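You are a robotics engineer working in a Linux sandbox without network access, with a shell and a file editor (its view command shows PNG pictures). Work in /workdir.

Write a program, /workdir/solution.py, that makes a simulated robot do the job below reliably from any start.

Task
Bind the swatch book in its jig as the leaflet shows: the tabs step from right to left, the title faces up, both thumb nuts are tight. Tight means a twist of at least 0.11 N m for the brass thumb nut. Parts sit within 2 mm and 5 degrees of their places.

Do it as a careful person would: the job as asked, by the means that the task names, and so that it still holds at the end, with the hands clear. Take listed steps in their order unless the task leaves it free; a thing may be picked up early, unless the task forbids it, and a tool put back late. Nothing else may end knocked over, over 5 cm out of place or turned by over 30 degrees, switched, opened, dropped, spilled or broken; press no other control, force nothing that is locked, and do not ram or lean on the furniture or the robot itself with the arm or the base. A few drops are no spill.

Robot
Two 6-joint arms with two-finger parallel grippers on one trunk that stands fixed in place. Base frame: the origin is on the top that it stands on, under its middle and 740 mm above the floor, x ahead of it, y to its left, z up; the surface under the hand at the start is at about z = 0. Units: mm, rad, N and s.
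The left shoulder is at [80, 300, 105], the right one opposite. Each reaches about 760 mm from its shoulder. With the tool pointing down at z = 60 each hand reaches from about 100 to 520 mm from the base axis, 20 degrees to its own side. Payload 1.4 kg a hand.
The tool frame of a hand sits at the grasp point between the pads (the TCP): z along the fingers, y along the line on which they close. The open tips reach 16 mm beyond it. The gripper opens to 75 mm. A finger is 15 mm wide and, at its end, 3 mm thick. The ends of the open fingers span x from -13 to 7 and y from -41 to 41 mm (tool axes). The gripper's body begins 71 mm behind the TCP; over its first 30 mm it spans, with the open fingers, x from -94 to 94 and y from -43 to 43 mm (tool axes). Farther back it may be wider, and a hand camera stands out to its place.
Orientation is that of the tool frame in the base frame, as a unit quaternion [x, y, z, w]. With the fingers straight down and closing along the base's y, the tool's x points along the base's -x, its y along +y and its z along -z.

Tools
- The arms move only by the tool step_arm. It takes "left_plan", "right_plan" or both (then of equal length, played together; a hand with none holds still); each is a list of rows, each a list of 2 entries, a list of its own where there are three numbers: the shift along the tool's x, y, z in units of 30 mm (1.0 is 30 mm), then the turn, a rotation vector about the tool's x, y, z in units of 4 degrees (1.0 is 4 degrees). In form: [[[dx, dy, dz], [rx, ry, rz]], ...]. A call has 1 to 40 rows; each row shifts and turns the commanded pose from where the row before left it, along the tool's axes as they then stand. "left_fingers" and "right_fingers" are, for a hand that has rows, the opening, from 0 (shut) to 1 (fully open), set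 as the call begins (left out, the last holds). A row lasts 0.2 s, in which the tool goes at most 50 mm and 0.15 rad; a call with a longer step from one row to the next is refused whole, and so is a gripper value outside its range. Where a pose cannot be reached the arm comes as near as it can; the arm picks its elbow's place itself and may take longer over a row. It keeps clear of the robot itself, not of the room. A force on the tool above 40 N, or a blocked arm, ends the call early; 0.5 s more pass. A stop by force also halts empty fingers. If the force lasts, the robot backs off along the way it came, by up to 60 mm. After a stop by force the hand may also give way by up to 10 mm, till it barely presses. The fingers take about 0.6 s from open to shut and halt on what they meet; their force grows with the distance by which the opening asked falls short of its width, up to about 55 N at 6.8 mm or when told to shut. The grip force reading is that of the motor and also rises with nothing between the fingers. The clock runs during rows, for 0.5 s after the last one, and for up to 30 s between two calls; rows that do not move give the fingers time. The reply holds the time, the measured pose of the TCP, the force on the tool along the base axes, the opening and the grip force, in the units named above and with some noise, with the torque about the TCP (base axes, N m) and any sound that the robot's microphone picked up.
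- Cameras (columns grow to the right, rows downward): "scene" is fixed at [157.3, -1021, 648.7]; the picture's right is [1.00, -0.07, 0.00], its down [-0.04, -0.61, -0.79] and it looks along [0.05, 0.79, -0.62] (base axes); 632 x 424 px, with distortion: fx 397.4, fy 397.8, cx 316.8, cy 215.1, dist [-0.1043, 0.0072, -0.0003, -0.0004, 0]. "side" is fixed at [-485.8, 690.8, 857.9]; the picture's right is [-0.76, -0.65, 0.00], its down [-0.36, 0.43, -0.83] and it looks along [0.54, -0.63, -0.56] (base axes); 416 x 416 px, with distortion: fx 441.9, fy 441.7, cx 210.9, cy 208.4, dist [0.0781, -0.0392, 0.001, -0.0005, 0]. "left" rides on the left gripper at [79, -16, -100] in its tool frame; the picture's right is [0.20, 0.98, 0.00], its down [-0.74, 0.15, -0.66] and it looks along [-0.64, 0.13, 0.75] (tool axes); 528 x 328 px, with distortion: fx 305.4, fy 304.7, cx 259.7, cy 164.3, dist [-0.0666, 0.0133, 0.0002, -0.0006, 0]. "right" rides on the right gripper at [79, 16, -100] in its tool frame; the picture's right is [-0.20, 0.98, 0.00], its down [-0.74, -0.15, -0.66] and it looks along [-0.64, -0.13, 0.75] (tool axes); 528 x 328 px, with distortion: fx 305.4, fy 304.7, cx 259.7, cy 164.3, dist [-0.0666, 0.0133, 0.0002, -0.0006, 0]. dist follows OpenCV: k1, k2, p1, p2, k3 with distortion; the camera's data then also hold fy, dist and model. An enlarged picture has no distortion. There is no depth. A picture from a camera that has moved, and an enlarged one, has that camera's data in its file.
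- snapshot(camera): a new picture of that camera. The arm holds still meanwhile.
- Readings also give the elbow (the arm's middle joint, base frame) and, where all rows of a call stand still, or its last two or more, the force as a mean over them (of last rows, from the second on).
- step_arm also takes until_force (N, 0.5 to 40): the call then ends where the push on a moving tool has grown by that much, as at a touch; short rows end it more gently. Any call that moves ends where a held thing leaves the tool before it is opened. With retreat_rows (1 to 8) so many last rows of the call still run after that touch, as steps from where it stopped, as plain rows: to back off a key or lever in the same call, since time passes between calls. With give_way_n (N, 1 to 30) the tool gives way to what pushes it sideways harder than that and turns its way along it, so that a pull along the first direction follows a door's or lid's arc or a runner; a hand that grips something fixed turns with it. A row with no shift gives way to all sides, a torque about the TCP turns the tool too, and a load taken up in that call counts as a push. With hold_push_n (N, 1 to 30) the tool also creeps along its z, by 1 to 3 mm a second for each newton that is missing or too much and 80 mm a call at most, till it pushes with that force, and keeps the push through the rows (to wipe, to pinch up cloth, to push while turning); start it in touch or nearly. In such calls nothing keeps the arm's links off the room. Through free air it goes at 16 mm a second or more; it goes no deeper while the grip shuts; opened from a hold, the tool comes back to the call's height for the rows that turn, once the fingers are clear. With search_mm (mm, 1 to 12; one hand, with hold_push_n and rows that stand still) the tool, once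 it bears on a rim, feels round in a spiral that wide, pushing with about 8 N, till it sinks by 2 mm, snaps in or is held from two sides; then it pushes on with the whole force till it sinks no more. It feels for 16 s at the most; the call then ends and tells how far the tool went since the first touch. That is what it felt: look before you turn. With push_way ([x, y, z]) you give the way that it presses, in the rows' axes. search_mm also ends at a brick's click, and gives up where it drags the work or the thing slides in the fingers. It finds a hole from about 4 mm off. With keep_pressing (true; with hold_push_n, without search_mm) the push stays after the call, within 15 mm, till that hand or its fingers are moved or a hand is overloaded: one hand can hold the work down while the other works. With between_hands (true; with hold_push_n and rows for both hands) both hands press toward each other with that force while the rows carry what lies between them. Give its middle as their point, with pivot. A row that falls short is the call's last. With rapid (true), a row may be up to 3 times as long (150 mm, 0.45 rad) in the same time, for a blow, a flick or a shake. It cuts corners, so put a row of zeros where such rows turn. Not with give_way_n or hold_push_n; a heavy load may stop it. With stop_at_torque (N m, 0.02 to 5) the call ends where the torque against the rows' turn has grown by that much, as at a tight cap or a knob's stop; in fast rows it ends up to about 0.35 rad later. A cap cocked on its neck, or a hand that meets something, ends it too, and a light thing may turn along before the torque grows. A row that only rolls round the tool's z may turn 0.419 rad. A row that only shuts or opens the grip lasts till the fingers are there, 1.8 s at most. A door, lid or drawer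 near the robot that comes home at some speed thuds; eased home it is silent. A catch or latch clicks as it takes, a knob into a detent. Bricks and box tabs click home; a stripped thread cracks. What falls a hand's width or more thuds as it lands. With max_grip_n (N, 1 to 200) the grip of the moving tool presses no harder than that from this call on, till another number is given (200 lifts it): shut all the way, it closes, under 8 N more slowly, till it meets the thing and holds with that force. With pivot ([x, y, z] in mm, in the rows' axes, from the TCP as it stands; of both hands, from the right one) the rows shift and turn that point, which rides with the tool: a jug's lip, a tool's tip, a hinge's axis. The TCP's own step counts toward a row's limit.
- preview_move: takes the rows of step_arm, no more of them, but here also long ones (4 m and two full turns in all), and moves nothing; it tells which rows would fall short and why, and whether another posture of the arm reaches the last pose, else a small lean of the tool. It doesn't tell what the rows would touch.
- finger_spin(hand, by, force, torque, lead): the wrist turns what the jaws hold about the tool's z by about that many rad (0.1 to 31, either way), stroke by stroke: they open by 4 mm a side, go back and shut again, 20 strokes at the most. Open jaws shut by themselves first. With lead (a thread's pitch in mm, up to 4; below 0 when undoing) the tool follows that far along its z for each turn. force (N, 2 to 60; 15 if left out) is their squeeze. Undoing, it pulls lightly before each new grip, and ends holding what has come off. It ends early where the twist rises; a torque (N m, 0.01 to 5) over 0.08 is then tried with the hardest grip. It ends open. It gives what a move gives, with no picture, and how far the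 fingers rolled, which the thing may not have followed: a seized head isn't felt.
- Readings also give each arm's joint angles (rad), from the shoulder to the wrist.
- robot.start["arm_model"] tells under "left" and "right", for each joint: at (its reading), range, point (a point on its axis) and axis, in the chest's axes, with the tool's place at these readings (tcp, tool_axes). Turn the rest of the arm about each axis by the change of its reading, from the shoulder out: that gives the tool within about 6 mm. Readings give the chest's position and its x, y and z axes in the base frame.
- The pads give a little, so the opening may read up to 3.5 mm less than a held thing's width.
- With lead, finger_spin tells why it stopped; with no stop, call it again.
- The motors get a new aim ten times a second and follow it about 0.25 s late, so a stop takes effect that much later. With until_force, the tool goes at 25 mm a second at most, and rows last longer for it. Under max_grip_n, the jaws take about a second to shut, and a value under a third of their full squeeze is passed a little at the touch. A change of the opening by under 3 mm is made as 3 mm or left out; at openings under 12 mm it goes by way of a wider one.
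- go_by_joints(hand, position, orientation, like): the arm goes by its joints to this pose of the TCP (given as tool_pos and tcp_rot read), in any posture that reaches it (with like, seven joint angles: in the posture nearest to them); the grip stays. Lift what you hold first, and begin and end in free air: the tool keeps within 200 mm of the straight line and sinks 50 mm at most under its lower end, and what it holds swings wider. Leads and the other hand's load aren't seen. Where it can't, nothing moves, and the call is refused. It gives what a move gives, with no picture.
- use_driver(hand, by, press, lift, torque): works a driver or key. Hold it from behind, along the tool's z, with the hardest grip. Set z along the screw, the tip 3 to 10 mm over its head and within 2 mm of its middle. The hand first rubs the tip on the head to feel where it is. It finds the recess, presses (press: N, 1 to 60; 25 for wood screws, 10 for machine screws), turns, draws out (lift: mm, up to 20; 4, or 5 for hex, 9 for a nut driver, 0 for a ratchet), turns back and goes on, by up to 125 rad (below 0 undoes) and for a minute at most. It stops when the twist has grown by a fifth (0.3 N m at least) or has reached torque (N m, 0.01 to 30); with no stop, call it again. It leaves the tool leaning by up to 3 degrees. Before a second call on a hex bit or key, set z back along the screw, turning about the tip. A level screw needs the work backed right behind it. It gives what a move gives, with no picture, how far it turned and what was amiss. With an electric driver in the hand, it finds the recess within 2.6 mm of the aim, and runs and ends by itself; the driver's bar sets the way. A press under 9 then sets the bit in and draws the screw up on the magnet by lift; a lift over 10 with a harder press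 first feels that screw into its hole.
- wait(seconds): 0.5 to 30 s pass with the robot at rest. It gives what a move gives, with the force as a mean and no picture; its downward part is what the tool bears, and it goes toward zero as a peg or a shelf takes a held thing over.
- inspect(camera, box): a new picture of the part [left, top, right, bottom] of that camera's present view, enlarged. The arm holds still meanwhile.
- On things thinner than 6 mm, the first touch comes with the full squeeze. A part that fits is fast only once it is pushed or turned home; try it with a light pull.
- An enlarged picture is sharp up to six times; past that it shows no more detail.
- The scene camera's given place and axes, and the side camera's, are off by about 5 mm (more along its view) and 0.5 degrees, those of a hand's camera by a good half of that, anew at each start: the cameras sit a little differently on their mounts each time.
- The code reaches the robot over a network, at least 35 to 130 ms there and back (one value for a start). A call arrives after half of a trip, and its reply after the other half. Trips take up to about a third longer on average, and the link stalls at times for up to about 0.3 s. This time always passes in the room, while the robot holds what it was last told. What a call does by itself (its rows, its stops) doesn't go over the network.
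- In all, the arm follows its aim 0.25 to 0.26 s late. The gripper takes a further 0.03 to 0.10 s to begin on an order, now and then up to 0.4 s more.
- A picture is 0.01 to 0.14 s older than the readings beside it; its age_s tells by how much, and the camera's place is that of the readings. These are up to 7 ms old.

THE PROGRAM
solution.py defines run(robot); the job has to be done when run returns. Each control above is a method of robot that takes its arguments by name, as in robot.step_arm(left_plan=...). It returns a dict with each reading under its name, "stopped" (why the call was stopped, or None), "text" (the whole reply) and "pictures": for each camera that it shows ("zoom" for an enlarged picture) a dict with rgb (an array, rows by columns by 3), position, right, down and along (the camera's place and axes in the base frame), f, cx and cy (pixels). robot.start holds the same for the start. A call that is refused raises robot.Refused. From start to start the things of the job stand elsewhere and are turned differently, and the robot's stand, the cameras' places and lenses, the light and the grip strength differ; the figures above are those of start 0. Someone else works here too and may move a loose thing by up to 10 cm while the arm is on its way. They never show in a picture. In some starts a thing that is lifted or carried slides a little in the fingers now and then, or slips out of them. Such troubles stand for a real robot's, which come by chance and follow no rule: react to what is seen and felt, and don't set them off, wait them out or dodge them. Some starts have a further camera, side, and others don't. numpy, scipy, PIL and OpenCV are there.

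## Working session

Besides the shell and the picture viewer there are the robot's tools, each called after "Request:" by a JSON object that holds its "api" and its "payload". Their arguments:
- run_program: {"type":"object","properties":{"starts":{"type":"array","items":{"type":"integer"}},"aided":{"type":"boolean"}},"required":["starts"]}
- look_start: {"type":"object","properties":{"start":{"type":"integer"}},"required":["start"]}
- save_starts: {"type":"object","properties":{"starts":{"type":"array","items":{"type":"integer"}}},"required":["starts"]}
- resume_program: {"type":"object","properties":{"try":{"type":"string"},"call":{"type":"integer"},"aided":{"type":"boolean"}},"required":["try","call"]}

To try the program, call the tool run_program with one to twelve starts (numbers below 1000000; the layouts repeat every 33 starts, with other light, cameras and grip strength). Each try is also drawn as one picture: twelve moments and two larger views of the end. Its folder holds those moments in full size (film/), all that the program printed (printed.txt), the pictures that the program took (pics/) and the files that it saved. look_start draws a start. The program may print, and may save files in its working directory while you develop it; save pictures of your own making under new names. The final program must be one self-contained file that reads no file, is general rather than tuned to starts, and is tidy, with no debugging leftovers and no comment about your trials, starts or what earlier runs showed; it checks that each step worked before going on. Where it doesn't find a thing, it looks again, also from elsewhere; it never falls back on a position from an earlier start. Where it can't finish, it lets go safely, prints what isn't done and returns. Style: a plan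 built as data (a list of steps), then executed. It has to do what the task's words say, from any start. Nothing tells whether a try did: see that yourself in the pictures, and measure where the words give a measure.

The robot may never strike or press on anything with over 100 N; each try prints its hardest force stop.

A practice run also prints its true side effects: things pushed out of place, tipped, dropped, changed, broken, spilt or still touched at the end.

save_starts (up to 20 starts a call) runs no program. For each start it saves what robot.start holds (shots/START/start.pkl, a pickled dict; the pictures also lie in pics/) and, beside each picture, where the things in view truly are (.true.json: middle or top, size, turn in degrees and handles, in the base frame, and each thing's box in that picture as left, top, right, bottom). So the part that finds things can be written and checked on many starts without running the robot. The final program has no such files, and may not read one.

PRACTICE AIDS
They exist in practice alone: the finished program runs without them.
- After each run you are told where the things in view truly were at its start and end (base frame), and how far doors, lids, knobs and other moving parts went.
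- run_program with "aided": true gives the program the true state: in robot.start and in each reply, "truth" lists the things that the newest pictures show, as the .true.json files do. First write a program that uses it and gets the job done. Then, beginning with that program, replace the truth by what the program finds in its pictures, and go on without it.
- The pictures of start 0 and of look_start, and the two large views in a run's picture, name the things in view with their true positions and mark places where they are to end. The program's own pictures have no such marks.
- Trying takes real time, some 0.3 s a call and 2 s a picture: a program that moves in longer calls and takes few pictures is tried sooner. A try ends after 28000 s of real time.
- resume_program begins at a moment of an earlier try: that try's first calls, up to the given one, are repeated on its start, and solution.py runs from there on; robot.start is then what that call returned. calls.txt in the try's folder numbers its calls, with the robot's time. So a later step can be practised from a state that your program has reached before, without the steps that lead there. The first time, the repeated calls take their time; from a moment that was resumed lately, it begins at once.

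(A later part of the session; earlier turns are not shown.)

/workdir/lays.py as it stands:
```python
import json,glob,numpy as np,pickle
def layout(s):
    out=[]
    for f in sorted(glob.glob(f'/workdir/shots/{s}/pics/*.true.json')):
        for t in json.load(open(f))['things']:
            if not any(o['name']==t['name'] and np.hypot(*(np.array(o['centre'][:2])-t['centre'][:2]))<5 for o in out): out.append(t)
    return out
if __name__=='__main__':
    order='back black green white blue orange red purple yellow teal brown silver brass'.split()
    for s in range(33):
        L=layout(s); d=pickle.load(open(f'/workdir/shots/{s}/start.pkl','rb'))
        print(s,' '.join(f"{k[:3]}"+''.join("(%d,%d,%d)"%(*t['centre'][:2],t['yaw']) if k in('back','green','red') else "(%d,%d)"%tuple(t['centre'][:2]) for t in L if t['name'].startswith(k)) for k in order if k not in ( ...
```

```bash
cd /workdir && cat k1.py; for f in e26 e27 e28 e29; do echo "== $f"; cat src/$f.py; done; cat ed.py; cat plantest.py; ls runs | tail -30
```

```text
import os,pickle,glob,re,sys; os.chdir('/tmp')
exec(open('/workdir/solution.py').read())
def load(d,n):
    k=pickle.load(open('%s/k%03d.pkl'%(d,n),'rb')); im=cv2.imdecode(k['png'],-1)
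    v=View.__new__(View); v.image=im[...,:3].astype(np.float32); v.hidden=im[...,3].copy(); v.size=np.array(im.shape[1::-1]); v.focal,v.centre,v.lens=k['focal'],k['centre'],k['lens']
    v.hues=40*np.log((v.image+25)/(np.roll(v.image,1,2)+25))
    return v,k['expected'],Fit(*k['fit'])
plan=make_plan(); names=[s.part.name for s in plan]
def variant(k,mode):
    seat=layer(k); base=plan[k].part.outline
    def edges(eye):
        e=eye-seat[:3,3]; p=base(e); low=p[:,2]<1; tops=p[low]+(0,0,3,0,0,0)
        p={'b':p,'t':np.vstack([p[~low],tops]),'tb':np.vstack([p,tops])}[mode]
        for h in HOLES:
            r=p[:,:2]-h[:2]
            p=p[(np.linalg.norm(r,axis=1)>4)|(r@unit(e[:2]-h[:2])>-1)]
        return p+np.r_[seat[:3,3],0,0,0]
    return edges
def cases(run):
    for d in sorted(glob.glob('/workdir/runs/%s_*'%run)):
        seq=[]
        for l in open(d+'/log.txt'):
            if ' route ' in l: name=[n for n in names if n in l][0]; seq=[]
            if 'track top' in l: seq=[int(l.split()[0])]
            if 'track posts' in l: seq.append(int(l.split()[0]))
            if 'on posts' in l and 0<names.index(name)<10 and len(seq)>=3:
                yield d,names.index(name)-1,seq,float(l.split(']')[1].split()[0])
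if __name__=='__main__':
  for i,(d,k,seq,z) in enumerate(cases('042')):
    if i%2!=int(sys.argv[1]): continue
    v0,e0,f0=load(d,seq[0]); zs=[load(d,n)[0] for n in seq[1:3]]; out=''
    for mode in ('b','t','tb'):
        o=variant(k,mode); place=f0.place; doubt=variances(3,3,3,.004,.004,.01)
        f=max((fit_outline(v0,place,o,(1.5,1,.8),doubt,place@s) for s in around(1.5)),key=merit); out+=' | %s c%5.1f %.2f'%(mode,f.change[2],f.share)
        place=f.place
        for v in zs:
            f=max((fit_outline(v,place,o,(1.5,1,.8),doubt,place@s) for s in around(1.5)),key=merit)
            out+=' %.2f/%d'%(f.share,f.count)
            if f.share>.6: place,doubt=f.place,f.spread+variances(.2,.2,.2,.001,.001,.001)
        out+=' z%5.1f'%offset(inv(f0.place)@place)[2]
    print(d[-2:],names[k][:6],seq[0],'%5.1f'%(z-51.5) if z>48 else '  ok ',out,flush=True)
== e26
def truth(W,tag):
    r=W.robot.snapshot(camera='scene')
    T=r['truth']; T=T if isinstance(T,list) else sum([v if isinstance(v,list) else v.get('things',[]) for v in T.values()],[])
    r=W.robot.snapshot(camera=W.arm.side)
    U=r['truth']; T=T+(U if isinstance(U,list) else sum([v if isinstance(v,list) else v.get('things',[]) for v in U.values()],[]))
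    dbg('TRUTH',tag,sorted({(t['name'][:5],tuple(t['centre']),t['tilt'],tuple(t['foot_top_z'])) for t in T if ('nut' in t['name'] or 'back' in t['name']) and t['centre'][2]>20}))
def run(robot):
    plan=make_plan(); W=restore(robot,plan,'038_start33',511)
    nut,_,seat=plan[12]; A=W.arm
    dbg('grip',gripstr(W.grip),W.grip[:3,3])
    base=stance(A,nut,levelled(W.posts.place@seat,POST_TOP+14))
    for k,(a,b) in enumerate([(0,0),(8,0),(-8,0),(0,8),(0,-8),(0,0)]):
        A.settle(base@nudge([0,0,0,a*DEG,b*DEG,0])@W.grip)
        W.track(W.without_part(A.look()),W.top,7,.7)
        dbg('EST',offset(inv(base)@W.held)*D6,W.held[:3,3]); truth(W,(a,b))
    view=W.look_at(nut,W.held); e=inv(W.grip@A.mount)
    fit=fit_outline(view,e,nut.outline,(1.5,.7,.5),variances(2, 0.5, 1.5, 0.02, 0.06, 0.02))
    pic('hold',view,[(fit.place,nut.outline,G_),(inv(A.mount),finger_outline(A.gap),R_)],s=2,keep=(e,fit))
== e27
def run(robot):
    plan=make_plan(); start=robot.start; W=restore(robot,plan,'038_start33',511)
    A=W.arm; A.read(start); A.command=None; W.part=None; out=[]
    for k in (12,13):
        nut,_,seat=plan[k]
        for yaw in (0,-0.9,-1.8,0.9,1.8):
            A.travel(stance(A,nut,levelled(W.posts.place@seat,POST_TOP+14))@fingers(yaw=yaw),gap=60,height=70)
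            v=A.look(); W.map.loosen(A,[.005]*6+[2,2,2]); W.track(v,W.top,16,.7)
            fit=W.guess(v,W.top.place,W.top.outline,(2,1,.7,.7))
            z=A.zoom((W.posts.place@seat)[:3,3],62)
            dbg(k,yaw,fit.share,fit.count,np.sqrt(np.diag(fit.spread))*D6)
            out.append((k,yaw,fit.place@seat,fit.spread,dict(rgb=z.image.astype(np.uint8),hidden=z.hidden,f=z.focal[0],fy=z.focal[1],cx=z.centre[0],cy=z.centre[1])))
    pickle.dump(out,open('nutcal.pkl','wb'))
== e28
def run(robot):
    for cam in ('scene','right'):
        r=robot.snapshot(camera=cam)
        T=r['truth']; T=T if isinstance(T,list) else sum([v if isinstance(v,list) else v.get('things',[]) for v in T.values()],[])
        print([(t['name'],t['centre'],t['yaw'],t['tilt']) for t in T if 'rest' in t['name'] or 'washer' in t['name']])
== e29
def run(robot):
    out=[]
    arms=[Arm(robot,s) for s in ('right','left')]
    for A in arms:
        s=1 if A.side=='left' else -1
        for pos in ((270,s*230,70),(420,s*130,70)):
            T=shift(*pos,np.arctan2(pos[1]-A.chain.foot[1],pos[0]-A.chain.foot[0])+np.pi)@FINGERS_DOWN
            q0=A.solve(T); A.play([q0]); w=np.array([1,1,1,-1,1,1.])
            dbg(A.side,pos,q0)
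            for d in [-0.06,0.1]+[0.002]*5+[0.005]*2+[0.01]+[-0.06]+[-0.002]*4+[-0.01]+[0.01]*6:
                b=A.q.copy(); A.play([A.command+w*d],speed=6)
                dbg('%6.3f'%d,'moved',(A.q-b)*w*100,'lag',(A.command-A.q)*w*100)
        A.play([PARKED*(-s,1,1,1,1,1)*(0.3,1,1,1,1,1)])
def sub(f,a,b,n=1):
    f='/workdir/src/'+f
    s=open(f).read(); assert s.count(a)==n,(f,a,s.count(a)); open(f,'w').write(s.replace(a,b))
def between(f,a,b,new):
    f='/workdir/src/'+f
    s=open(f).read(); assert s.count(a)==1,(f,a,s.count(a)); i=s.index(a); j=s.index(b,i+1) if b else len(s); open(f,'w').write(s[:i]+new+s[j:])
import pickle,numpy as np,sys,os,time,shutil
shutil.copy('/workdir/solution.py','/tmp/sol.py')
sys.path[:0]=['/tmp','/workdir']; os.chdir('/tmp')
from sol import *
from lays import layout
class R: pass
for s in map(int,sys.argv[1:]):
    r=R(); r.start=pickle.load(open(f'/workdir/shots/{s}/start.pkl','rb')); plan=make_plan(); W=Binder(r,[p.part for p in plan]); L=layout(s)
    for p in W.parts:
        key={'washer':'silver','nut':'brass'}.get(p.kind,'brown' if p.tab is None else p.name.split()[0])
        c=[t for t in L if t['name'].startswith(key)]
        if c:
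            t=c[-1 if p.name.startswith('second') else 0]; p.place=shift(*t['centre'][:2],p.support,t['yaw']*DEG)
    N={p.name.split()[0]:p.place for p in W.parts[:10]}
    rests=[N['black']@shift(-85,0),N['red']@shift(85,92)]
    y=(rests[0][1,3]+rests[1][1,3])/2; y=min((-220,-170,-120,-70,-20,30),key=lambda v:abs(v-y))
    W.jig.place={20:shift(342,-181,0,-np.pi/4),31:shift(164,-220,0,-np.pi/2)}.get(s,shift(264,y,0,-np.pi/2))
    W.bare[:]=True
    for P in rests: W.bare&=~(np.abs(carry(inv(P),TABLE)[...,:2])<(150,130)).all(-1)
    for x,y0,a,b in ((60,300,38,102),(60,-300,38,102),(0,0,45,45)): W.bare&=~(np.abs(TABLE[...,:2]-(x,y0))<(a,b)).all(-1)
    for t in W.things:
        if t.place is not None: W.extent+=list(carry(t.place,box_corners(-t.size/2,t.size/2))[:,:2])
    out=[];t0=time.time()
    for st in plan:
        p=st.part; o=p.name[:3]+':'
        if p.place is None: continue
        for k in range(4):
            try: rt=plan_route(W.arms,p,W.jig.place@st.seat,*W.free_spots(p))
            except Trouble: o+='FAIL'; break
            g=rt.grip; to=W.jig.place@st.seat if rt.spot is None else rt.spot
            c=min(clearance(rt.arm,stance(rt.arm,p,P)@g) for P in (p.place,to)); x=carry(g,(0,0,16))[0]*np.sign(g[0,0]); tl=-np.arcsin(g[2,0])/DEG
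            o+=rt.arm.side[0].upper()+('%d'%round(x) if not p.round and abs(x-13)>1 else '')+('t%d'%round(tl) if abs(tl)>1 else '')+('r' if abs(g[2,1])>.1 else '')+('c%d'%c if c<22 else '')
            p.place=to
            if rt.spot is None: break
        if p.kind=='nut' and 'FAIL' not in o:
            sw=plan_sweep(rt.arm,p,p.place)
            if sw.last-sw.first<3.6 or abs(sw.grip[2,0])>.01: o+='[%.1f %.1f t%.0f]'%(sw.first,sw.last,-np.arcsin(sw.grip[2,0])/DEG)
        out.append(o)
    print(s,round(W.jig.place[1,3]),' '.join(out),'%.0fs'%(time.time()-t0),flush=True)
034_start44
034_start45
034_start49
034_start53
034_start54
034_start60
034_start62
034_start64
035_start53
036_start33
037_start33
038_start33
039_start33
040_start33
041_start33
042_start67
042_start68
042_start69
042_start70
042_start71
042_start72
042_start73
042_start74
042_start75
042_start86
042_start93
042_start97
043_start67
044_start69
044_start71
```

```bash
cd /workdir && cat st.py thr.py; grep -n "first nut\|sweep" runs/042_start68/log.txt | head; sed -n '/CK first nut/,$p' runs/042_start68/log.txt | cut -c1-220 | head -90
```

```text
import sys,re,glob,numpy as np
np.set_printoptions(precision=1,suppress=True,linewidth=200)
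V=lambda s:np.array([float(x) for x in s.replace(',',' ').split()])
for f in sorted(glob.glob(f'runs/{sys.argv[1]}_start*/log.txt')):
    if len(sys.argv)>2 and not any(f'start{s}/' in f for s in sys.argv[2:]): continue
    print(f.split('/')[1]); L=open(f).read().split('\n'); rows=[]
    for i,l in enumerate(L):
        if ' sweep ' in l: print('  ',l)
        if ' line ' in l: fr=re.search(r'sag \[(.*?)\] fr \[(.*?)\]',l); z=re.search(r' z (\S+)',l)[1]; ln=V(re.search(r'\[(.*?)\]',l)[1])
        m=re.search(r'stroke (\w+) \[(.*?)\] (None|\[.*?\]) \[(.*?)\] \[(.*?)\]',l)
        if m:
            n=[V(re.search(r'\[(.*?)\]',x)[1])[:5] for x in L[i+1:i+5] if '   nut [' in x and float(x.split()[-2])>.7]
            print('    ',m[1][0],m[3][0],'z',z,'line',ln,'end',V(m[2]),'F',V(m[4]),'Tz',V(m[5])[2],*n[:2])
        if 'nut height' in l or 'TROUBLE' in l and 'nut' in l and 'clear' not in l: print('  ',l, 'fr',fr[2] if 'height' in l else '')
import sys,re,glob
for f in sorted(glob.glob(f'runs/{sys.argv[1]}_start*/log.txt')):
    print(f.split('/')[1]); cur=[];name=''; good=0
    for l in open(f):
        n=l.split()[0]
        if ' route ' in l: m=re.search(r'route (\w+ \w).*\] (\w)\w+ (x\S+ yaw\S+ tilt\S+)',l); name=' '.join(m.groups()); cur=[]
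        m=re.search(r'track (jig|posts|top of the stack|\w+ board|front cover) \[(.*?)\] (\S+) (\d+) s(\d+).* (True|False)',l)
        if m and (m[1] in("top of the stack","posts")):
            c=[float(x) for x in m[2].split()]
            cur.append((n if not cur else '')+f"{m[1][0]}{'' if m[6]=='True' else '!'}{m[3][1:] if m[3][0]=='0' else '1'}"+(f"({(c[0]**2+c[1]**2+c[2]**2)**.5:.0f})" if m[6]=='True' else ''))
        m=re.search(r'on posts \[(.*?)\] (\S+) (\S+)',l)
        if m:
            ok=float(m[2])<(50 if ' n ' in name else 48.5) and float(m[3])<3
            if not ok or len(sys.argv)>2: print('  ',name,' '.join(cur),'=>',re.sub(' +',' ',m[1]),m[2],m[3],'OK' if ok else 'FAIL')
            good+=ok; cur=[]
    print('   good',good)
4:0 round first nut [410.13 -56.38  -3.23] 1.0 84 [409.04 -58.18  -1.79]
601:141 CK first nut call 617 t 1167.6
602:141 route first nut [413.7  -58.94   0.02   0.    -0.    -2.93] right x0 yaw0 tilt8 roll0 None t 1134.5
603:141   track first nut [-3.37 -4.94 -1.83 -0.11  0.07 -0.97] 1.00 84 s2 sd [3.96 4.78 3.34] [0.23 0.1  0.37] 2 True
604:142   track first nut [-2.48  1.65 -0.55 -0.09 -0.02  2.19] 1.00 84 s10 sd [0.97 0.96 1.02] [0.23 0.11 0.26] 1 True
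605:143   track first nut [-0.13 -0.03  0.24 -0.02 -0.08 -0.4 ] 0.98 82 s0 sd [0.53 0.51 0.57] [0.19 0.1  0.22] 1 True
640:151   track first nut [ 0.32  1.22  2.14  0.26  0.11 -0.09] 0.98 82 s3 sd [1.93 1.97 1.26] [0.19 0.2  0.3 ] 1 True
642:152 sweep x0 yaw0 tilt-0 roll0 -1.85 1.85
734:185 sweep x0 yaw0 tilt-0 roll0 -1.85 1.85
141 CK first nut call 617 t 1167.6
141 route first nut [413.7  -58.94   0.02   0.    -0.    -2.93] right x0 yaw0 tilt8 roll0 None t 1134.5
141   track first nut [-3.37 -4.94 -1.83 -0.11  0.07 -0.97] 1.00 84 s2 sd [3.96 4.78 3.34] [0.23 0.1  0.37] 2 True
142   track first nut [-2.48  1.65 -0.55 -0.09 -0.02  2.19] 1.00 84 s10 sd [0.97 0.96 1.02] [0.23 0.11 0.26] 1 True
143   track first nut [-0.13 -0.03  0.24 -0.02 -0.08 -0.4 ] 0.98 82 s0 sd [0.53 0.51 0.57] [0.19 0.1  0.22] 1 True
144      sink 1.98 [-0.51 -0.73  0.43] 0 [2.0, 0.6, 1.0]
144   down [ 0.28 -0.32 -4.01] [2.0, 0.6, 1.0] [410.04 -62.37  -0.01]
144   gap 18.6
144   lookout [ 0 16] [17.66 22.01] 3.03
144   hold [-0.63 -0.   -0.31  0.03 -0.11 -0.  ] 0.98 40 18.3
144   track top of the stack [ 0.63  5.    1.82  0.4   0.29 -0.07] 0.95 72 s8 sd [2.17 2.16 1.13] [0.34 0.32 0.49] 2 True
145   track posts [-0.72 -0.2   0.12  0.06 -0.    0.32] 1.00 32 s1 sd [0.84 0.82 0.62] [0.36 0.54 0.58] 1 True
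146   settle [ 0.69 -1.03] 54.21
146   settle [ 0.03 -0.67] 53.94
146   hold [-0.16  0.03 -0.14  0.14  0.29 -0.  ] 0.95 39 18.3
146   track top of the stack [-0.8  -0.98 -0.43 -0.18  0.04  0.17] 0.97 84 s3 sd [0.95 0.89 0.88] [0.34 0.33 0.41] 1 True
147   seen [ 0.94 -1.06] 54.45
147   settle [0.36 0.79] 57.38
147   hold [-0.2   0.06 -0.19 -0.05  0.19  0.  ] 0.95 39 18.3
147   track top of the stack [-0.1  -0.4  -0.22 -0.12  0.01  0.04] 0.96 81 s1 sd [0.61 0.59 0.58] [0.31 0.32 0.39] 1 True
148   seen [0.85 1.21] 57.51
148   settle [ 1.02 -0.01] 58.13
148   settle [-0.2   0.65] 59.02
148   hold [-0.17  0.03 -0.16 -0.01  0.31  0.  ] 0.93 39 18.3
148   track top of the stack [ 0.22 -0.14 -0.14 -0.09 -0.02  0.03] 0.96 82 s0 sd [0.57 0.57 0.55] [0.3  0.31 0.38] 1 True
149   seen [0.05 0.88] 59.29
149   settle [0.23 0.11] 57.91
149   hold [-0.08  0.03 -0.07 -0.02  0.09  0.  ] 0.90 38 18.3
149   track top of the stack [ 0.08 -0.12 -0.04 -0.07 -0.02  0.02] 0.96 82 s0 sd [0.51 0.51 0.5 ] [0.29 0.3  0.36] 1 True
150   seen [0.55 0.28] 58.15
150      sink 7.65 [0.03 0.18 8.36] 0.7 [1.5, 0.3, 2.0]
150      sink 3.34 [-1.22 -0.34  4.08] 1.44 [1.5, 2.0, 4.7]
150      sink 1.58 [-1.23 -0.28  3.82] 3.68 [0.8, 1.4, 5.8]
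150      sink 1.32 [-1.23 -0.28  3.66] 6.02 [0.1, 0.2, 4.6]
150      sink 1.16 [-1.12 -0.24  3.49] 8.35 [-0.3, -0.5, 5.0]
150      sink 0.99 [-1.09  0.02  3.33] 10.69 [0.6, 1.9, 9.1]
150   hold [-0.06 -0.06 -0.11  0.11 -0.01 -0.  ] 0.98 42 18.6
150   track top of the stack [ 0.52 -1.38 -0.34 -0.12 -0.25  0.37] 0.93 81 s19 sd [0.61 0.59 0.57] [0.3  0.3  0.35] 1 True
151   on posts [0.18 0.74] 48.53 1.07 [0.6, 1.9, 9.1]
151   track first nut [ 0.32  1.22  2.14  0.26  0.11 -0.09] 0.98 82 s3 sd [1.93 1.97 1.26] [0.19 0.2  0.3 ] 1 True
152   seated [ 0.33  0.71  1.36  0.19  0.   -0.03]
152 sweep x0 yaw0 tilt-0 roll0 -1.85 1.85
152   nut [ 0.91 -2.04 -0.76  0.14 -0.17 -0.01] 0.99 83
153   nut [-2.26 -0.4   0.83 -0.38  0.54  0.  ] 1.00 84
154   line [-1.3   0.06  3.27] [ 0.87  1.94 -2.21  2.13  2.    2.1 ] z 50.31 sag [ 0.15 -0.94 -0.05 -0.03  0.31  0.26] fr [0.79 2.38 1.91 2.08 1.62 1.73]
154   line [-0.74 -0.46  2.39] [ 0.6   2.52 -2.64  2.32  1.48  1.58] z 50.31 sag [-0.02 -0.4  -0.39  0.11  0.08  0.06] fr [0.74 2.54 2.01 2.12 1.55 1.67]
154   line [-0.34 -0.14  0.69] [ 0.64  2.26 -2.3   2.01  1.61  1.45] z 50.31 sag [-0.06 -0.34 -0.34 -0.    0.07 -0.08] fr [0.73 2.56 2.   2.09 1.54 1.63]
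154   stroke False [ 1.23 -1.21 -0.53  1.85] [-0.11 -2.27  1.04 -1.59 -1.04  2.08] [4.8, 4.8, 1.7] [-0.03, -0.05, 0.1] 18.6 56.7 t 1260.5
154   nut [ 2.05  0.75 -1.27  0.13  0.91 -0.09] 0.95 80
155   nut [-1.68 -1.05  1.05 -0.15  0.17  0.01] 1.00 84
156   line [-0.28 -0.69 -1.47] [ 0.54  1.52 -1.95  1.48  1.31  1.61] z 50.09 sag [-0.12 -0.69 -0.15 -0.31 -0.08 -0.05] fr [0.71 2.46 1.94 2.   1.5  1.64]
156   stroke False [ 1.01 -0.71 -2.63  1.84] [-0.19 -3.39  1.57 -1.84 -0.97  2.91] [4.0, 3.8, 1.7] [0.14, -0.1, 0.1] 18.6 56.8 t 1284.5
156   nut [ 2.    1.25 -1.29  0.08  0.82 -0.07] 0.98 82
157   nut [-2.16 -0.93  0.63 -0.25  0.09  0.02] 1.00 84
158   line [0.51 0.63 0.58] [ 0.58  1.96 -2.17  2.05  1.32  1.57] z 49.42 sag [-0.12 -0.6  -0.19 -0.13 -0.13 -0.06] fr [0.71 2.49 1.95 2.05 1.49 1.63]
158   stroke False [ 0.62 -0.04 -0.53  1.85] [-0.28 -2.62  1.32 -1.63 -0.76  2.11] [4.1, 6.0, 1.7] [-0.13, -0.03, 0.11] 18.6 57.1 t 1309.1
158   nut [ 2.26  1.53 -1.48  0.47  0.92 -0.03] 0.95 80
159   nut [-2.2  -1.72  1.16 -0.67  0.24  0.04] 1.00 84
160   line [ 0.1  -0.43 -0.1 ] [ 0.62  2.21 -2.66  2.22  1.26  2.21] z 49.11 sag [-0.1  -0.43 -0.45  0.02 -0.18  0.26] fr [0.71 2.53 2.03 2.1  1.47 1.73]
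160   stroke False [ 0.68 -0.13 -1.    1.85] [-0.37 -3.14  1.93 -2.29 -1.08  2.56] [4.5, 3.9, 2.9] [0.15, -0.1, 0.08] 18.6 57.2 t 1333.8
160   nut [ 2.2   2.26 -1.32  0.42  0.72 -0.01] 0.96 81
161   nut [-2.14 -1.54  0.84 -0.44  0.04  0.04] 0.99 83
162   line [0.16 0.84 1.79] [ 0.59  2.02 -1.63  1.49  1.41  1.93] z 48.62 sag [-0.11 -0.48 -0.03 -0.29 -0.12  0.23] fr [0.71 2.52 1.9  2.   1.49 1.72]
162   stroke False [ 0.81 -1.13  0.25  1.85] [-0.58 -2.3   1.61 -2.29  1.13  1.99] [3.5, 5.9, 2.6] [-0.07, 0.03, 0.06] 18.6 56.6 t 1361.7
162   nut [ 2.71  2.   -1.37  0.55  0.5   0.  ] 0.95 80
163   nut [-2.74 -2.43  0.86 -0.3   0.5   0.01] 1.00 84
164   line [ 0.16 -1.1   0.03] [ 0.81  2.12 -2.    1.5   1.46  1.74] z 48.11 sag [-0.01 -0.44 -0.06 -0.4  -0.07  0.12] fr [0.74 2.53 1.91 1.97 1.5  1.69]
164   stroke False [ 0.41 -0.44 -1.54  1.85] [-0.55 -2.69  1.41 -1.92  1.49  2.17] [4.7, 5.8, 1.2] [-0.15, 0.04, 0.09] 18.6 57.0 t 1386.5
164   nut [ 2.72  3.01 -1.47  0.25  0.37  0.01] 0.94 79
165   nut [-2.49 -2.27  0.94  0.06  0.69  0.04] 1.00 84
166   line [-0.07  0.08 -0.12] [ 0.7   2.17 -2.15  1.77  1.4   1.78] z 47.58 sag [-0.02 -0.4  -0.15 -0.3  -0.09  0.11] fr [0.74 2.54 1.94 2.   1.5  1.68]
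166   stroke False [ 0.05 -0.74 -1.58  1.85] [-0.66 -2.75  1.5  -2.19  1.33  1.97] [3.9, 6.3, 1.7] [-0.07, 0.01, 0.1] 18.6 56.7 t 1410.3
166   nut [ 2.61  2.07 -1.16  0.07 -0.14 -0.07] 0.92 77
167   nut [-2.55 -2.38  0.95 -0.    0.49  0.03] 0.99 83
168   line [-0.88 -1.37 -1.61] [ 0.55  2.17 -2.8   1.86  1.15  1.78] z 47.36 sag [-0.11 -0.38 -0.51 -0.22 -0.22  0.1 ] fr [0.71 2.55 2.04 2.02 1.46 1.68]
168   line [-0.02 -1.1  -1.19] [ 0.79  2.2  -3.04  2.01  1.34  1.82] z 47.36 sag [-0.02 -0.37 -0.75 -0.12 -0.17  0.12] fr [0.74 2.55 2.12 2.06 1.47 1.69]
168   stroke False [ 0.46 -0.88 -2.46  1.84] [-0.63 -3.15  1.35 -2.11  1.02  2.72] [4.1, 5.2, 1.6] [0.07, -0.06, 0.08] 18.3 56.9 t 1436.2
168   nut [ 2.73  2.28 -1.39 -0.18  0.23 -0.08] 0.93 78
169   nut [-2.35 -2.14  0.87 -0.24  0.25  0.03] 0.95 80
170   line [-0.21  0.88  0.39] [ 0.61  2.13 -2.62  1.9   1.39  1.85] z 46.84 sag [-0.07 -0.4  -0.63 -0.14 -0.13  0.14] fr [0.72 2.55 2.08 2.05 1.49 1.69]
170   stroke False [ 0.9  -0.8  -1.35  1.85] [-0.62 -2.99  1.63 -2.38  1.06  2.01] [4.1, 6.1, 0.6] [-0.05, 0.03, 0.04] 18.3 57.0 t 1460.1
170   nut [ 2.01  2.41 -1.36  0.08  0.7  -0.05] 0.95 80
171   nut [-2.63 -2.37  0.78 -0.47  0.07  0.03] 0.94 79
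172   line [-0.05  0.17  0.55] [ 0.68  2.12 -2.42  1.64  1.49  1.87] z 46.25 sag [-0.06 -0.41 -0.49 -0.27 -0.06  0.16] fr [0.73 2.54 2.04 2.01 1.51 1.7 ]
172   stroke False [ 0.31 -0.76 -1.1   1.84] [-0.78 -2.89  1.7  -2.41  1.01  3.01] [2.9, 3.5, 2.5] [0.14, -0.11, 0.1] 18.3 57.1 t 1483.7
172   nut [ 2.59  2.14 -1.65 -0.13  0.73 -0.03] 0.95 80
173   nut [-2.48 -2.36  1.05 -0.39  0.08  0.04] 0.90 76
174   line [-0.85 -0.94 -0.85] [ 0.53  2.11 -2.85  1.62  1.33  1.84] z 45.65 sag [-0.13 -0.42 -0.65 -0.33 -0.12  0.15] fr [0.71 2.54 2.09 1.99 1.49 1.7 ]
174 TEXT right ['stopped in row 10 (right hand): the torque grew by the amount asked; the commanded pose is now the measured one'] [ 1.05  0.58  1.31  1.26  1.55 -0.82] [0.83 0.4  1.55 1.15 1.56 1.81]
174   stroke False [-1.06  2.02 -0.53 -0.97] None [1.5, 2.5, 1.1] [0.22, -0.05, -0.13] 18.3 56.8 t 1502.8
```

```bash
cd /workdir && for d in runs/042_*; do echo "== $d $(tail -1 $d/printed.txt | cut -c1-100)"; grep TROUBLE $d/log.txt | cut -c1-130 | head -7; done; python3 st.py 042 68 | cut -c1-200
```

```text
== runs/042_start67 The book is bound.
67 TROUBLE orange board 0 the right arm was stopped: stopped in row 7 (right hand): the held thing left the tool; the commanded po
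90 TROUBLE orange board 1 the orange board does not go on the posts
== runs/042_start68 The book is bound.
26 TROUBLE blue board 0 the blue board is not where it was
177 TROUBLE second nut 0 the second nut is not where it was
== runs/042_start69 Not done: first nut, second nut
60 TROUBLE teal board 0 the teal board does not go on the posts
177 TROUBLE first nut 0 the first nut does not show on its post
179 TROUBLE first nut 1 the first nut does not show on the posts
185 TROUBLE first nut 2 the book is not clear to see
187 TROUBLE first nut 3 the book is not clear to see
193 TROUBLE first nut 4 the book is not clear to see
196 TROUBLE first nut 5 the book is not clear to see
== runs/042_start70 The book is bound.
== runs/042_start71 Not done: first nut, second nut
132 TROUBLE first nut 0 the first nut is not where it was
158 TROUBLE first nut 1 the first nut does not show on its post
160 TROUBLE first nut 2 the first nut does not show on the posts
164 TROUBLE first nut 3 the book is not clear to see
168 TROUBLE first nut 4 the book is not clear to see
171 TROUBLE first nut 5 the book is not clear to see
176 TROUBLE first nut 6 the book is not clear to see
== runs/042_start72 The book is bound.
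51 TROUBLE teal board 0 the teal board does not go on the posts
80 TROUBLE green board 0 the green board does not go on the posts
188 TROUBLE second nut 0 the second nut is not where it was
== runs/042_start73 Not done: first nut, second nut
145 TROUBLE first nut 0 the posts are not clear to see
147 TROUBLE first nut 1 the posts are not clear to see
157 TROUBLE first nut 2 the first nut does not show on the posts
158 TROUBLE first nut 3 the first nut is not where it was
172 TROUBLE first nut 4 the first nut does not show on the posts
177 TROUBLE first nut 5 the posts are not clear to see
182 TROUBLE first nut 6 the posts are not clear to see
== runs/042_start74 The book is bound.
90 TROUBLE orange board 0 the orange board does not go on the posts
110 TROUBLE orange board 1 the orange board does not go on the posts
== runs/042_start75 The book is bound.
59 TROUBLE teal board 0 the teal board does not go on the posts
82 TROUBLE teal board 1 the teal board does not go on the posts
108 TROUBLE teal board 2 the teal board does not go on the posts
259 TROUBLE first nut 0 the first nut does not come tight on its washer
265 TROUBLE first nut 1 the first nut does not come tight on its washer
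270 TROUBLE first nut 2 the first nut does not come tight on its washer
275 TROUBLE first nut 3 the first nut does not come tight on its washer
== runs/042_start86 Not done: first nut, second nut
37 TROUBLE teal board 0 the teal board sticks on the posts
42 TROUBLE teal board 1 the teal board sticks on the posts
68 TROUBLE yellow board 0 the posts are not clear to see
72 TROUBLE yellow board 1 the posts are not clear to see
85 TROUBLE orange board 0 the fingers missed the orange board
86 TROUBLE orange board 1 the right arm cannot reach that far
195 TROUBLE first nut 0 the first nut does not show on its post
== runs/042_start93 Not done: first nut, second nut
57 TROUBLE teal board 0 the teal board does not go on the posts
77 TROUBLE teal board 1 the teal board does not go on the posts
100 TROUBLE teal board 2 the teal board does not go on the posts
120 TROUBLE teal board 3 the teal board does not go on the posts
194 TROUBLE orange board 0 the orange board does not go on the posts
214 TROUBLE orange board 1 the orange board does not go on the posts
250 TROUBLE front cover 0 the front cover is not to be seen
== runs/042_start97 Not done: first nut, second nut
54 TROUBLE green board 0 the right arm fell short
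167 TROUBLE first nut 0 the first nut does not show on its post
169 TROUBLE first nut 1 the first nut does not show on the posts
174 TROUBLE first nut 2 the book is not clear to see
176 TROUBLE first nut 3 the book is not clear to see
181 TROUBLE first nut 4 the book is not clear to see
183 TROUBLE first nut 5 the book is not clear to see
042_start68
   152 sweep x0 yaw0 tilt-0 roll0 -1.85 1.85
     F [ z 50.31 line [-0.3 -0.1  0.7] end [ 1.2 -1.2 -0.5  1.9] F [4.8 4.8 1.7] Tz 0.1 [ 2.   0.8 -1.3  0.1  0.9] [-1.7 -1.1  1.1 -0.1  0.2]
     F [ z 50.09 line [-0.3 -0.7 -1.5] end [ 1.  -0.7 -2.6  1.8] F [4.  3.8 1.7] Tz 0.1 [ 2.   1.2 -1.3  0.1  0.8] [-2.2 -0.9  0.6 -0.2  0.1]
     F [ z 49.42 line [0.5 0.6 0.6] end [ 0.6 -0.  -0.5  1.9] F [4.1 6.  1.7] Tz 0.11 [ 2.3  1.5 -1.5  0.5  0.9] [-2.2 -1.7  1.2 -0.7  0.2]
     F [ z 49.11 line [ 0.1 -0.4 -0.1] end [ 0.7 -0.1 -1.   1.9] F [4.5 3.9 2.9] Tz 0.08 [ 2.2  2.3 -1.3  0.4  0.7] [-2.1 -1.5  0.8 -0.4  0. ]
     F [ z 48.62 line [0.2 0.8 1.8] end [ 0.8 -1.1  0.2  1.9] F [3.5 5.9 2.6] Tz 0.06 [ 2.7  2.  -1.4  0.6  0.5] [-2.7 -2.4  0.9 -0.3  0.5]
     F [ z 48.11 line [ 0.2 -1.1  0. ] end [ 0.4 -0.4 -1.5  1.9] F [4.7 5.8 1.2] Tz 0.09 [ 2.7  3.  -1.5  0.2  0.4] [-2.5 -2.3  0.9  0.1  0.7]
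     F [ z 47.58 line [-0.1  0.1 -0.1] end [ 0.1 -0.7 -1.6  1.9] F [3.9 6.3 1.7] Tz 0.1 [ 2.6  2.1 -1.2  0.1 -0.1] [-2.5 -2.4  0.9 -0.   0.5]
     F [ z 47.36 line [-0.  -1.1 -1.2] end [ 0.5 -0.9 -2.5  1.8] F [4.1 5.2 1.6] Tz 0.08 [ 2.7  2.3 -1.4 -0.2  0.2] [-2.4 -2.1  0.9 -0.2  0.2]
     F [ z 46.84 line [-0.2  0.9  0.4] end [ 0.9 -0.8 -1.4  1.9] F [4.1 6.1 0.6] Tz 0.04 [ 2.   2.4 -1.4  0.1  0.7] [-2.6 -2.4  0.8 -0.5  0.1]
     F [ z 46.25 line [-0.1  0.2  0.6] end [ 0.3 -0.8 -1.1  1.8] F [2.9 3.5 2.5] Tz 0.1 [ 2.6  2.1 -1.6 -0.1  0.7] [-2.5 -2.4  1.1 -0.4  0.1]
     F N z 45.65 line [-0.8 -0.9 -0.8] end [-1.1  2.  -0.5 -1. ] F [1.5 2.5 1.1] Tz -0.13 [-0.3 -0.3  0.2 -0.1  0.4]
     T N z 45.89 line [0.6 0.8 0.6] end [-2.3  2.   1.4 -1.7] F [ 0.9  1.1 -0.6] Tz -0.02 [ 1.2  1.1 -0.2 -0.   0.2]
   176   nut height 45.65 True fr 0.71 2.56 2.08 2.04 1.49 1.67
   177 TROUBLE second nut 0 the second nut is not where it was fr 
   185 sweep x0 yaw0 tilt-0 roll0 -1.85 1.85
     F [ z 49.79 line [ 0.2 -1.4 -0.3] end [ 0.9 -0.4 -1.7  1.8] F [4.1 3.6 0.8] Tz 0.07 [ 3.   1.4 -1.2  0.1  0.5] [-2.8 -1.1  0.8 -0.2  0.1]
     F [ z 49.37 line [0.  0.2 0.8] end [ 0.8 -0.6 -0.9  1.8] F [2.8 3.2 2.1] Tz 0.06 [ 2.2  1.2 -1.1  0.4  0.4] [-2.8 -1.4  0.7 -0.3 -0.1]
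     F [ z 49.0 line [-0.5 -0.6  0.2] end [ 0.4 -0.8 -1.6  1.8] F [4.2 3.1 1.3] Tz 0.1 [ 2.5  1.2 -1.2 -0.3  0.1] [-3.1 -1.5  0.6 -0.2  0.3]
     F [ z 48.45 line [-0.2 -0.6 -0.1] end [ 0.6 -1.2 -1.6  1.8] F [3.8 3.5 0.3] Tz 0.07 [ 3.1  1.8 -1.1  0.3  0.2] [-3.  -1.9  0.7 -0.2 -0.1]
     F [ z 48.01 line [-0.3  0.9 -0.5] end [ 0.8 -1.8 -1.6  1.8] F [2.9 4.2 1.1] Tz 0.12 [ 2.8  1.6 -1.2  0.4  0.2] [-3.1 -1.6  0.7 -0.1  0.3]
     F [ z 47.56 line [ 0.2  0.1 -0.1] end [ 0.3 -0.6 -0.4  1.8] F [2.7 1.9 0.6] Tz 0.1 [ 3.1  0.  -1.  -0.1 -0.2] [-2.4 -1.2  0.6 -0.   0.2]
     F [ z 47.19 line [ 0.7  1.  -0.1] end [ 0.9 -1.  -1.6  1.8] F [4.2 1.2 0.6] Tz 0.09 [ 1.5  1.1 -1.   0.  -0.3] [-1.8 -0.6  0.4 -0.   0. ]
     F [ z 46.61 line [-0.8  0.5  0.2] end [ 1.4 -1.7 -1.3  1.8] F [3.7 0.3 0.1] Tz 0.12 [ 1.4  0.7 -1.  -0.4 -0.3] [-1.7 -0.1  0.5 -0.1 -0.1]
     F [ z 46.18 line [-0.4  0.   0.1] end [ 1.1 -3.2 -1.8  1.8] F [ 3.5  3.  -0.8] Tz 0.12 [ 3.2  0.6 -1.1 -0.2 -0.1] [-2.7 -1.5  0.7 -0.1 -0.1]
     F [ z 45.74 line [ 0.4 -0.3  0.2] end [ 0.5 -0.1 -1.   1.8] F [4.7 1.5 0.5] Tz 0.1 [ 2.   1.4 -1.2 -0.   0.3] [-2.3 -0.8  0.8 -0.5 -0.1]
     F N z 45.35 line [-0.4 -0.2 -0.5] end [ 0.1  1.7 -0.2 -1. ] F [0.1 1.4 0.2] Tz -0.12 [ 0.2 -0.4  0.   0.2 -0.1]
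     T N z 45.36 line [ 0.  -0.7  0.7] end [-1.1  1.6  0.8 -1.7] F [-0.6  0.9 -0.7] Tz -0.01 [ 0.8  0.6 -0.2  0.4  0.3]
   209   nut height 45.17 True fr 0.58 2.52 1.9  1.8  1.53 1.72
```

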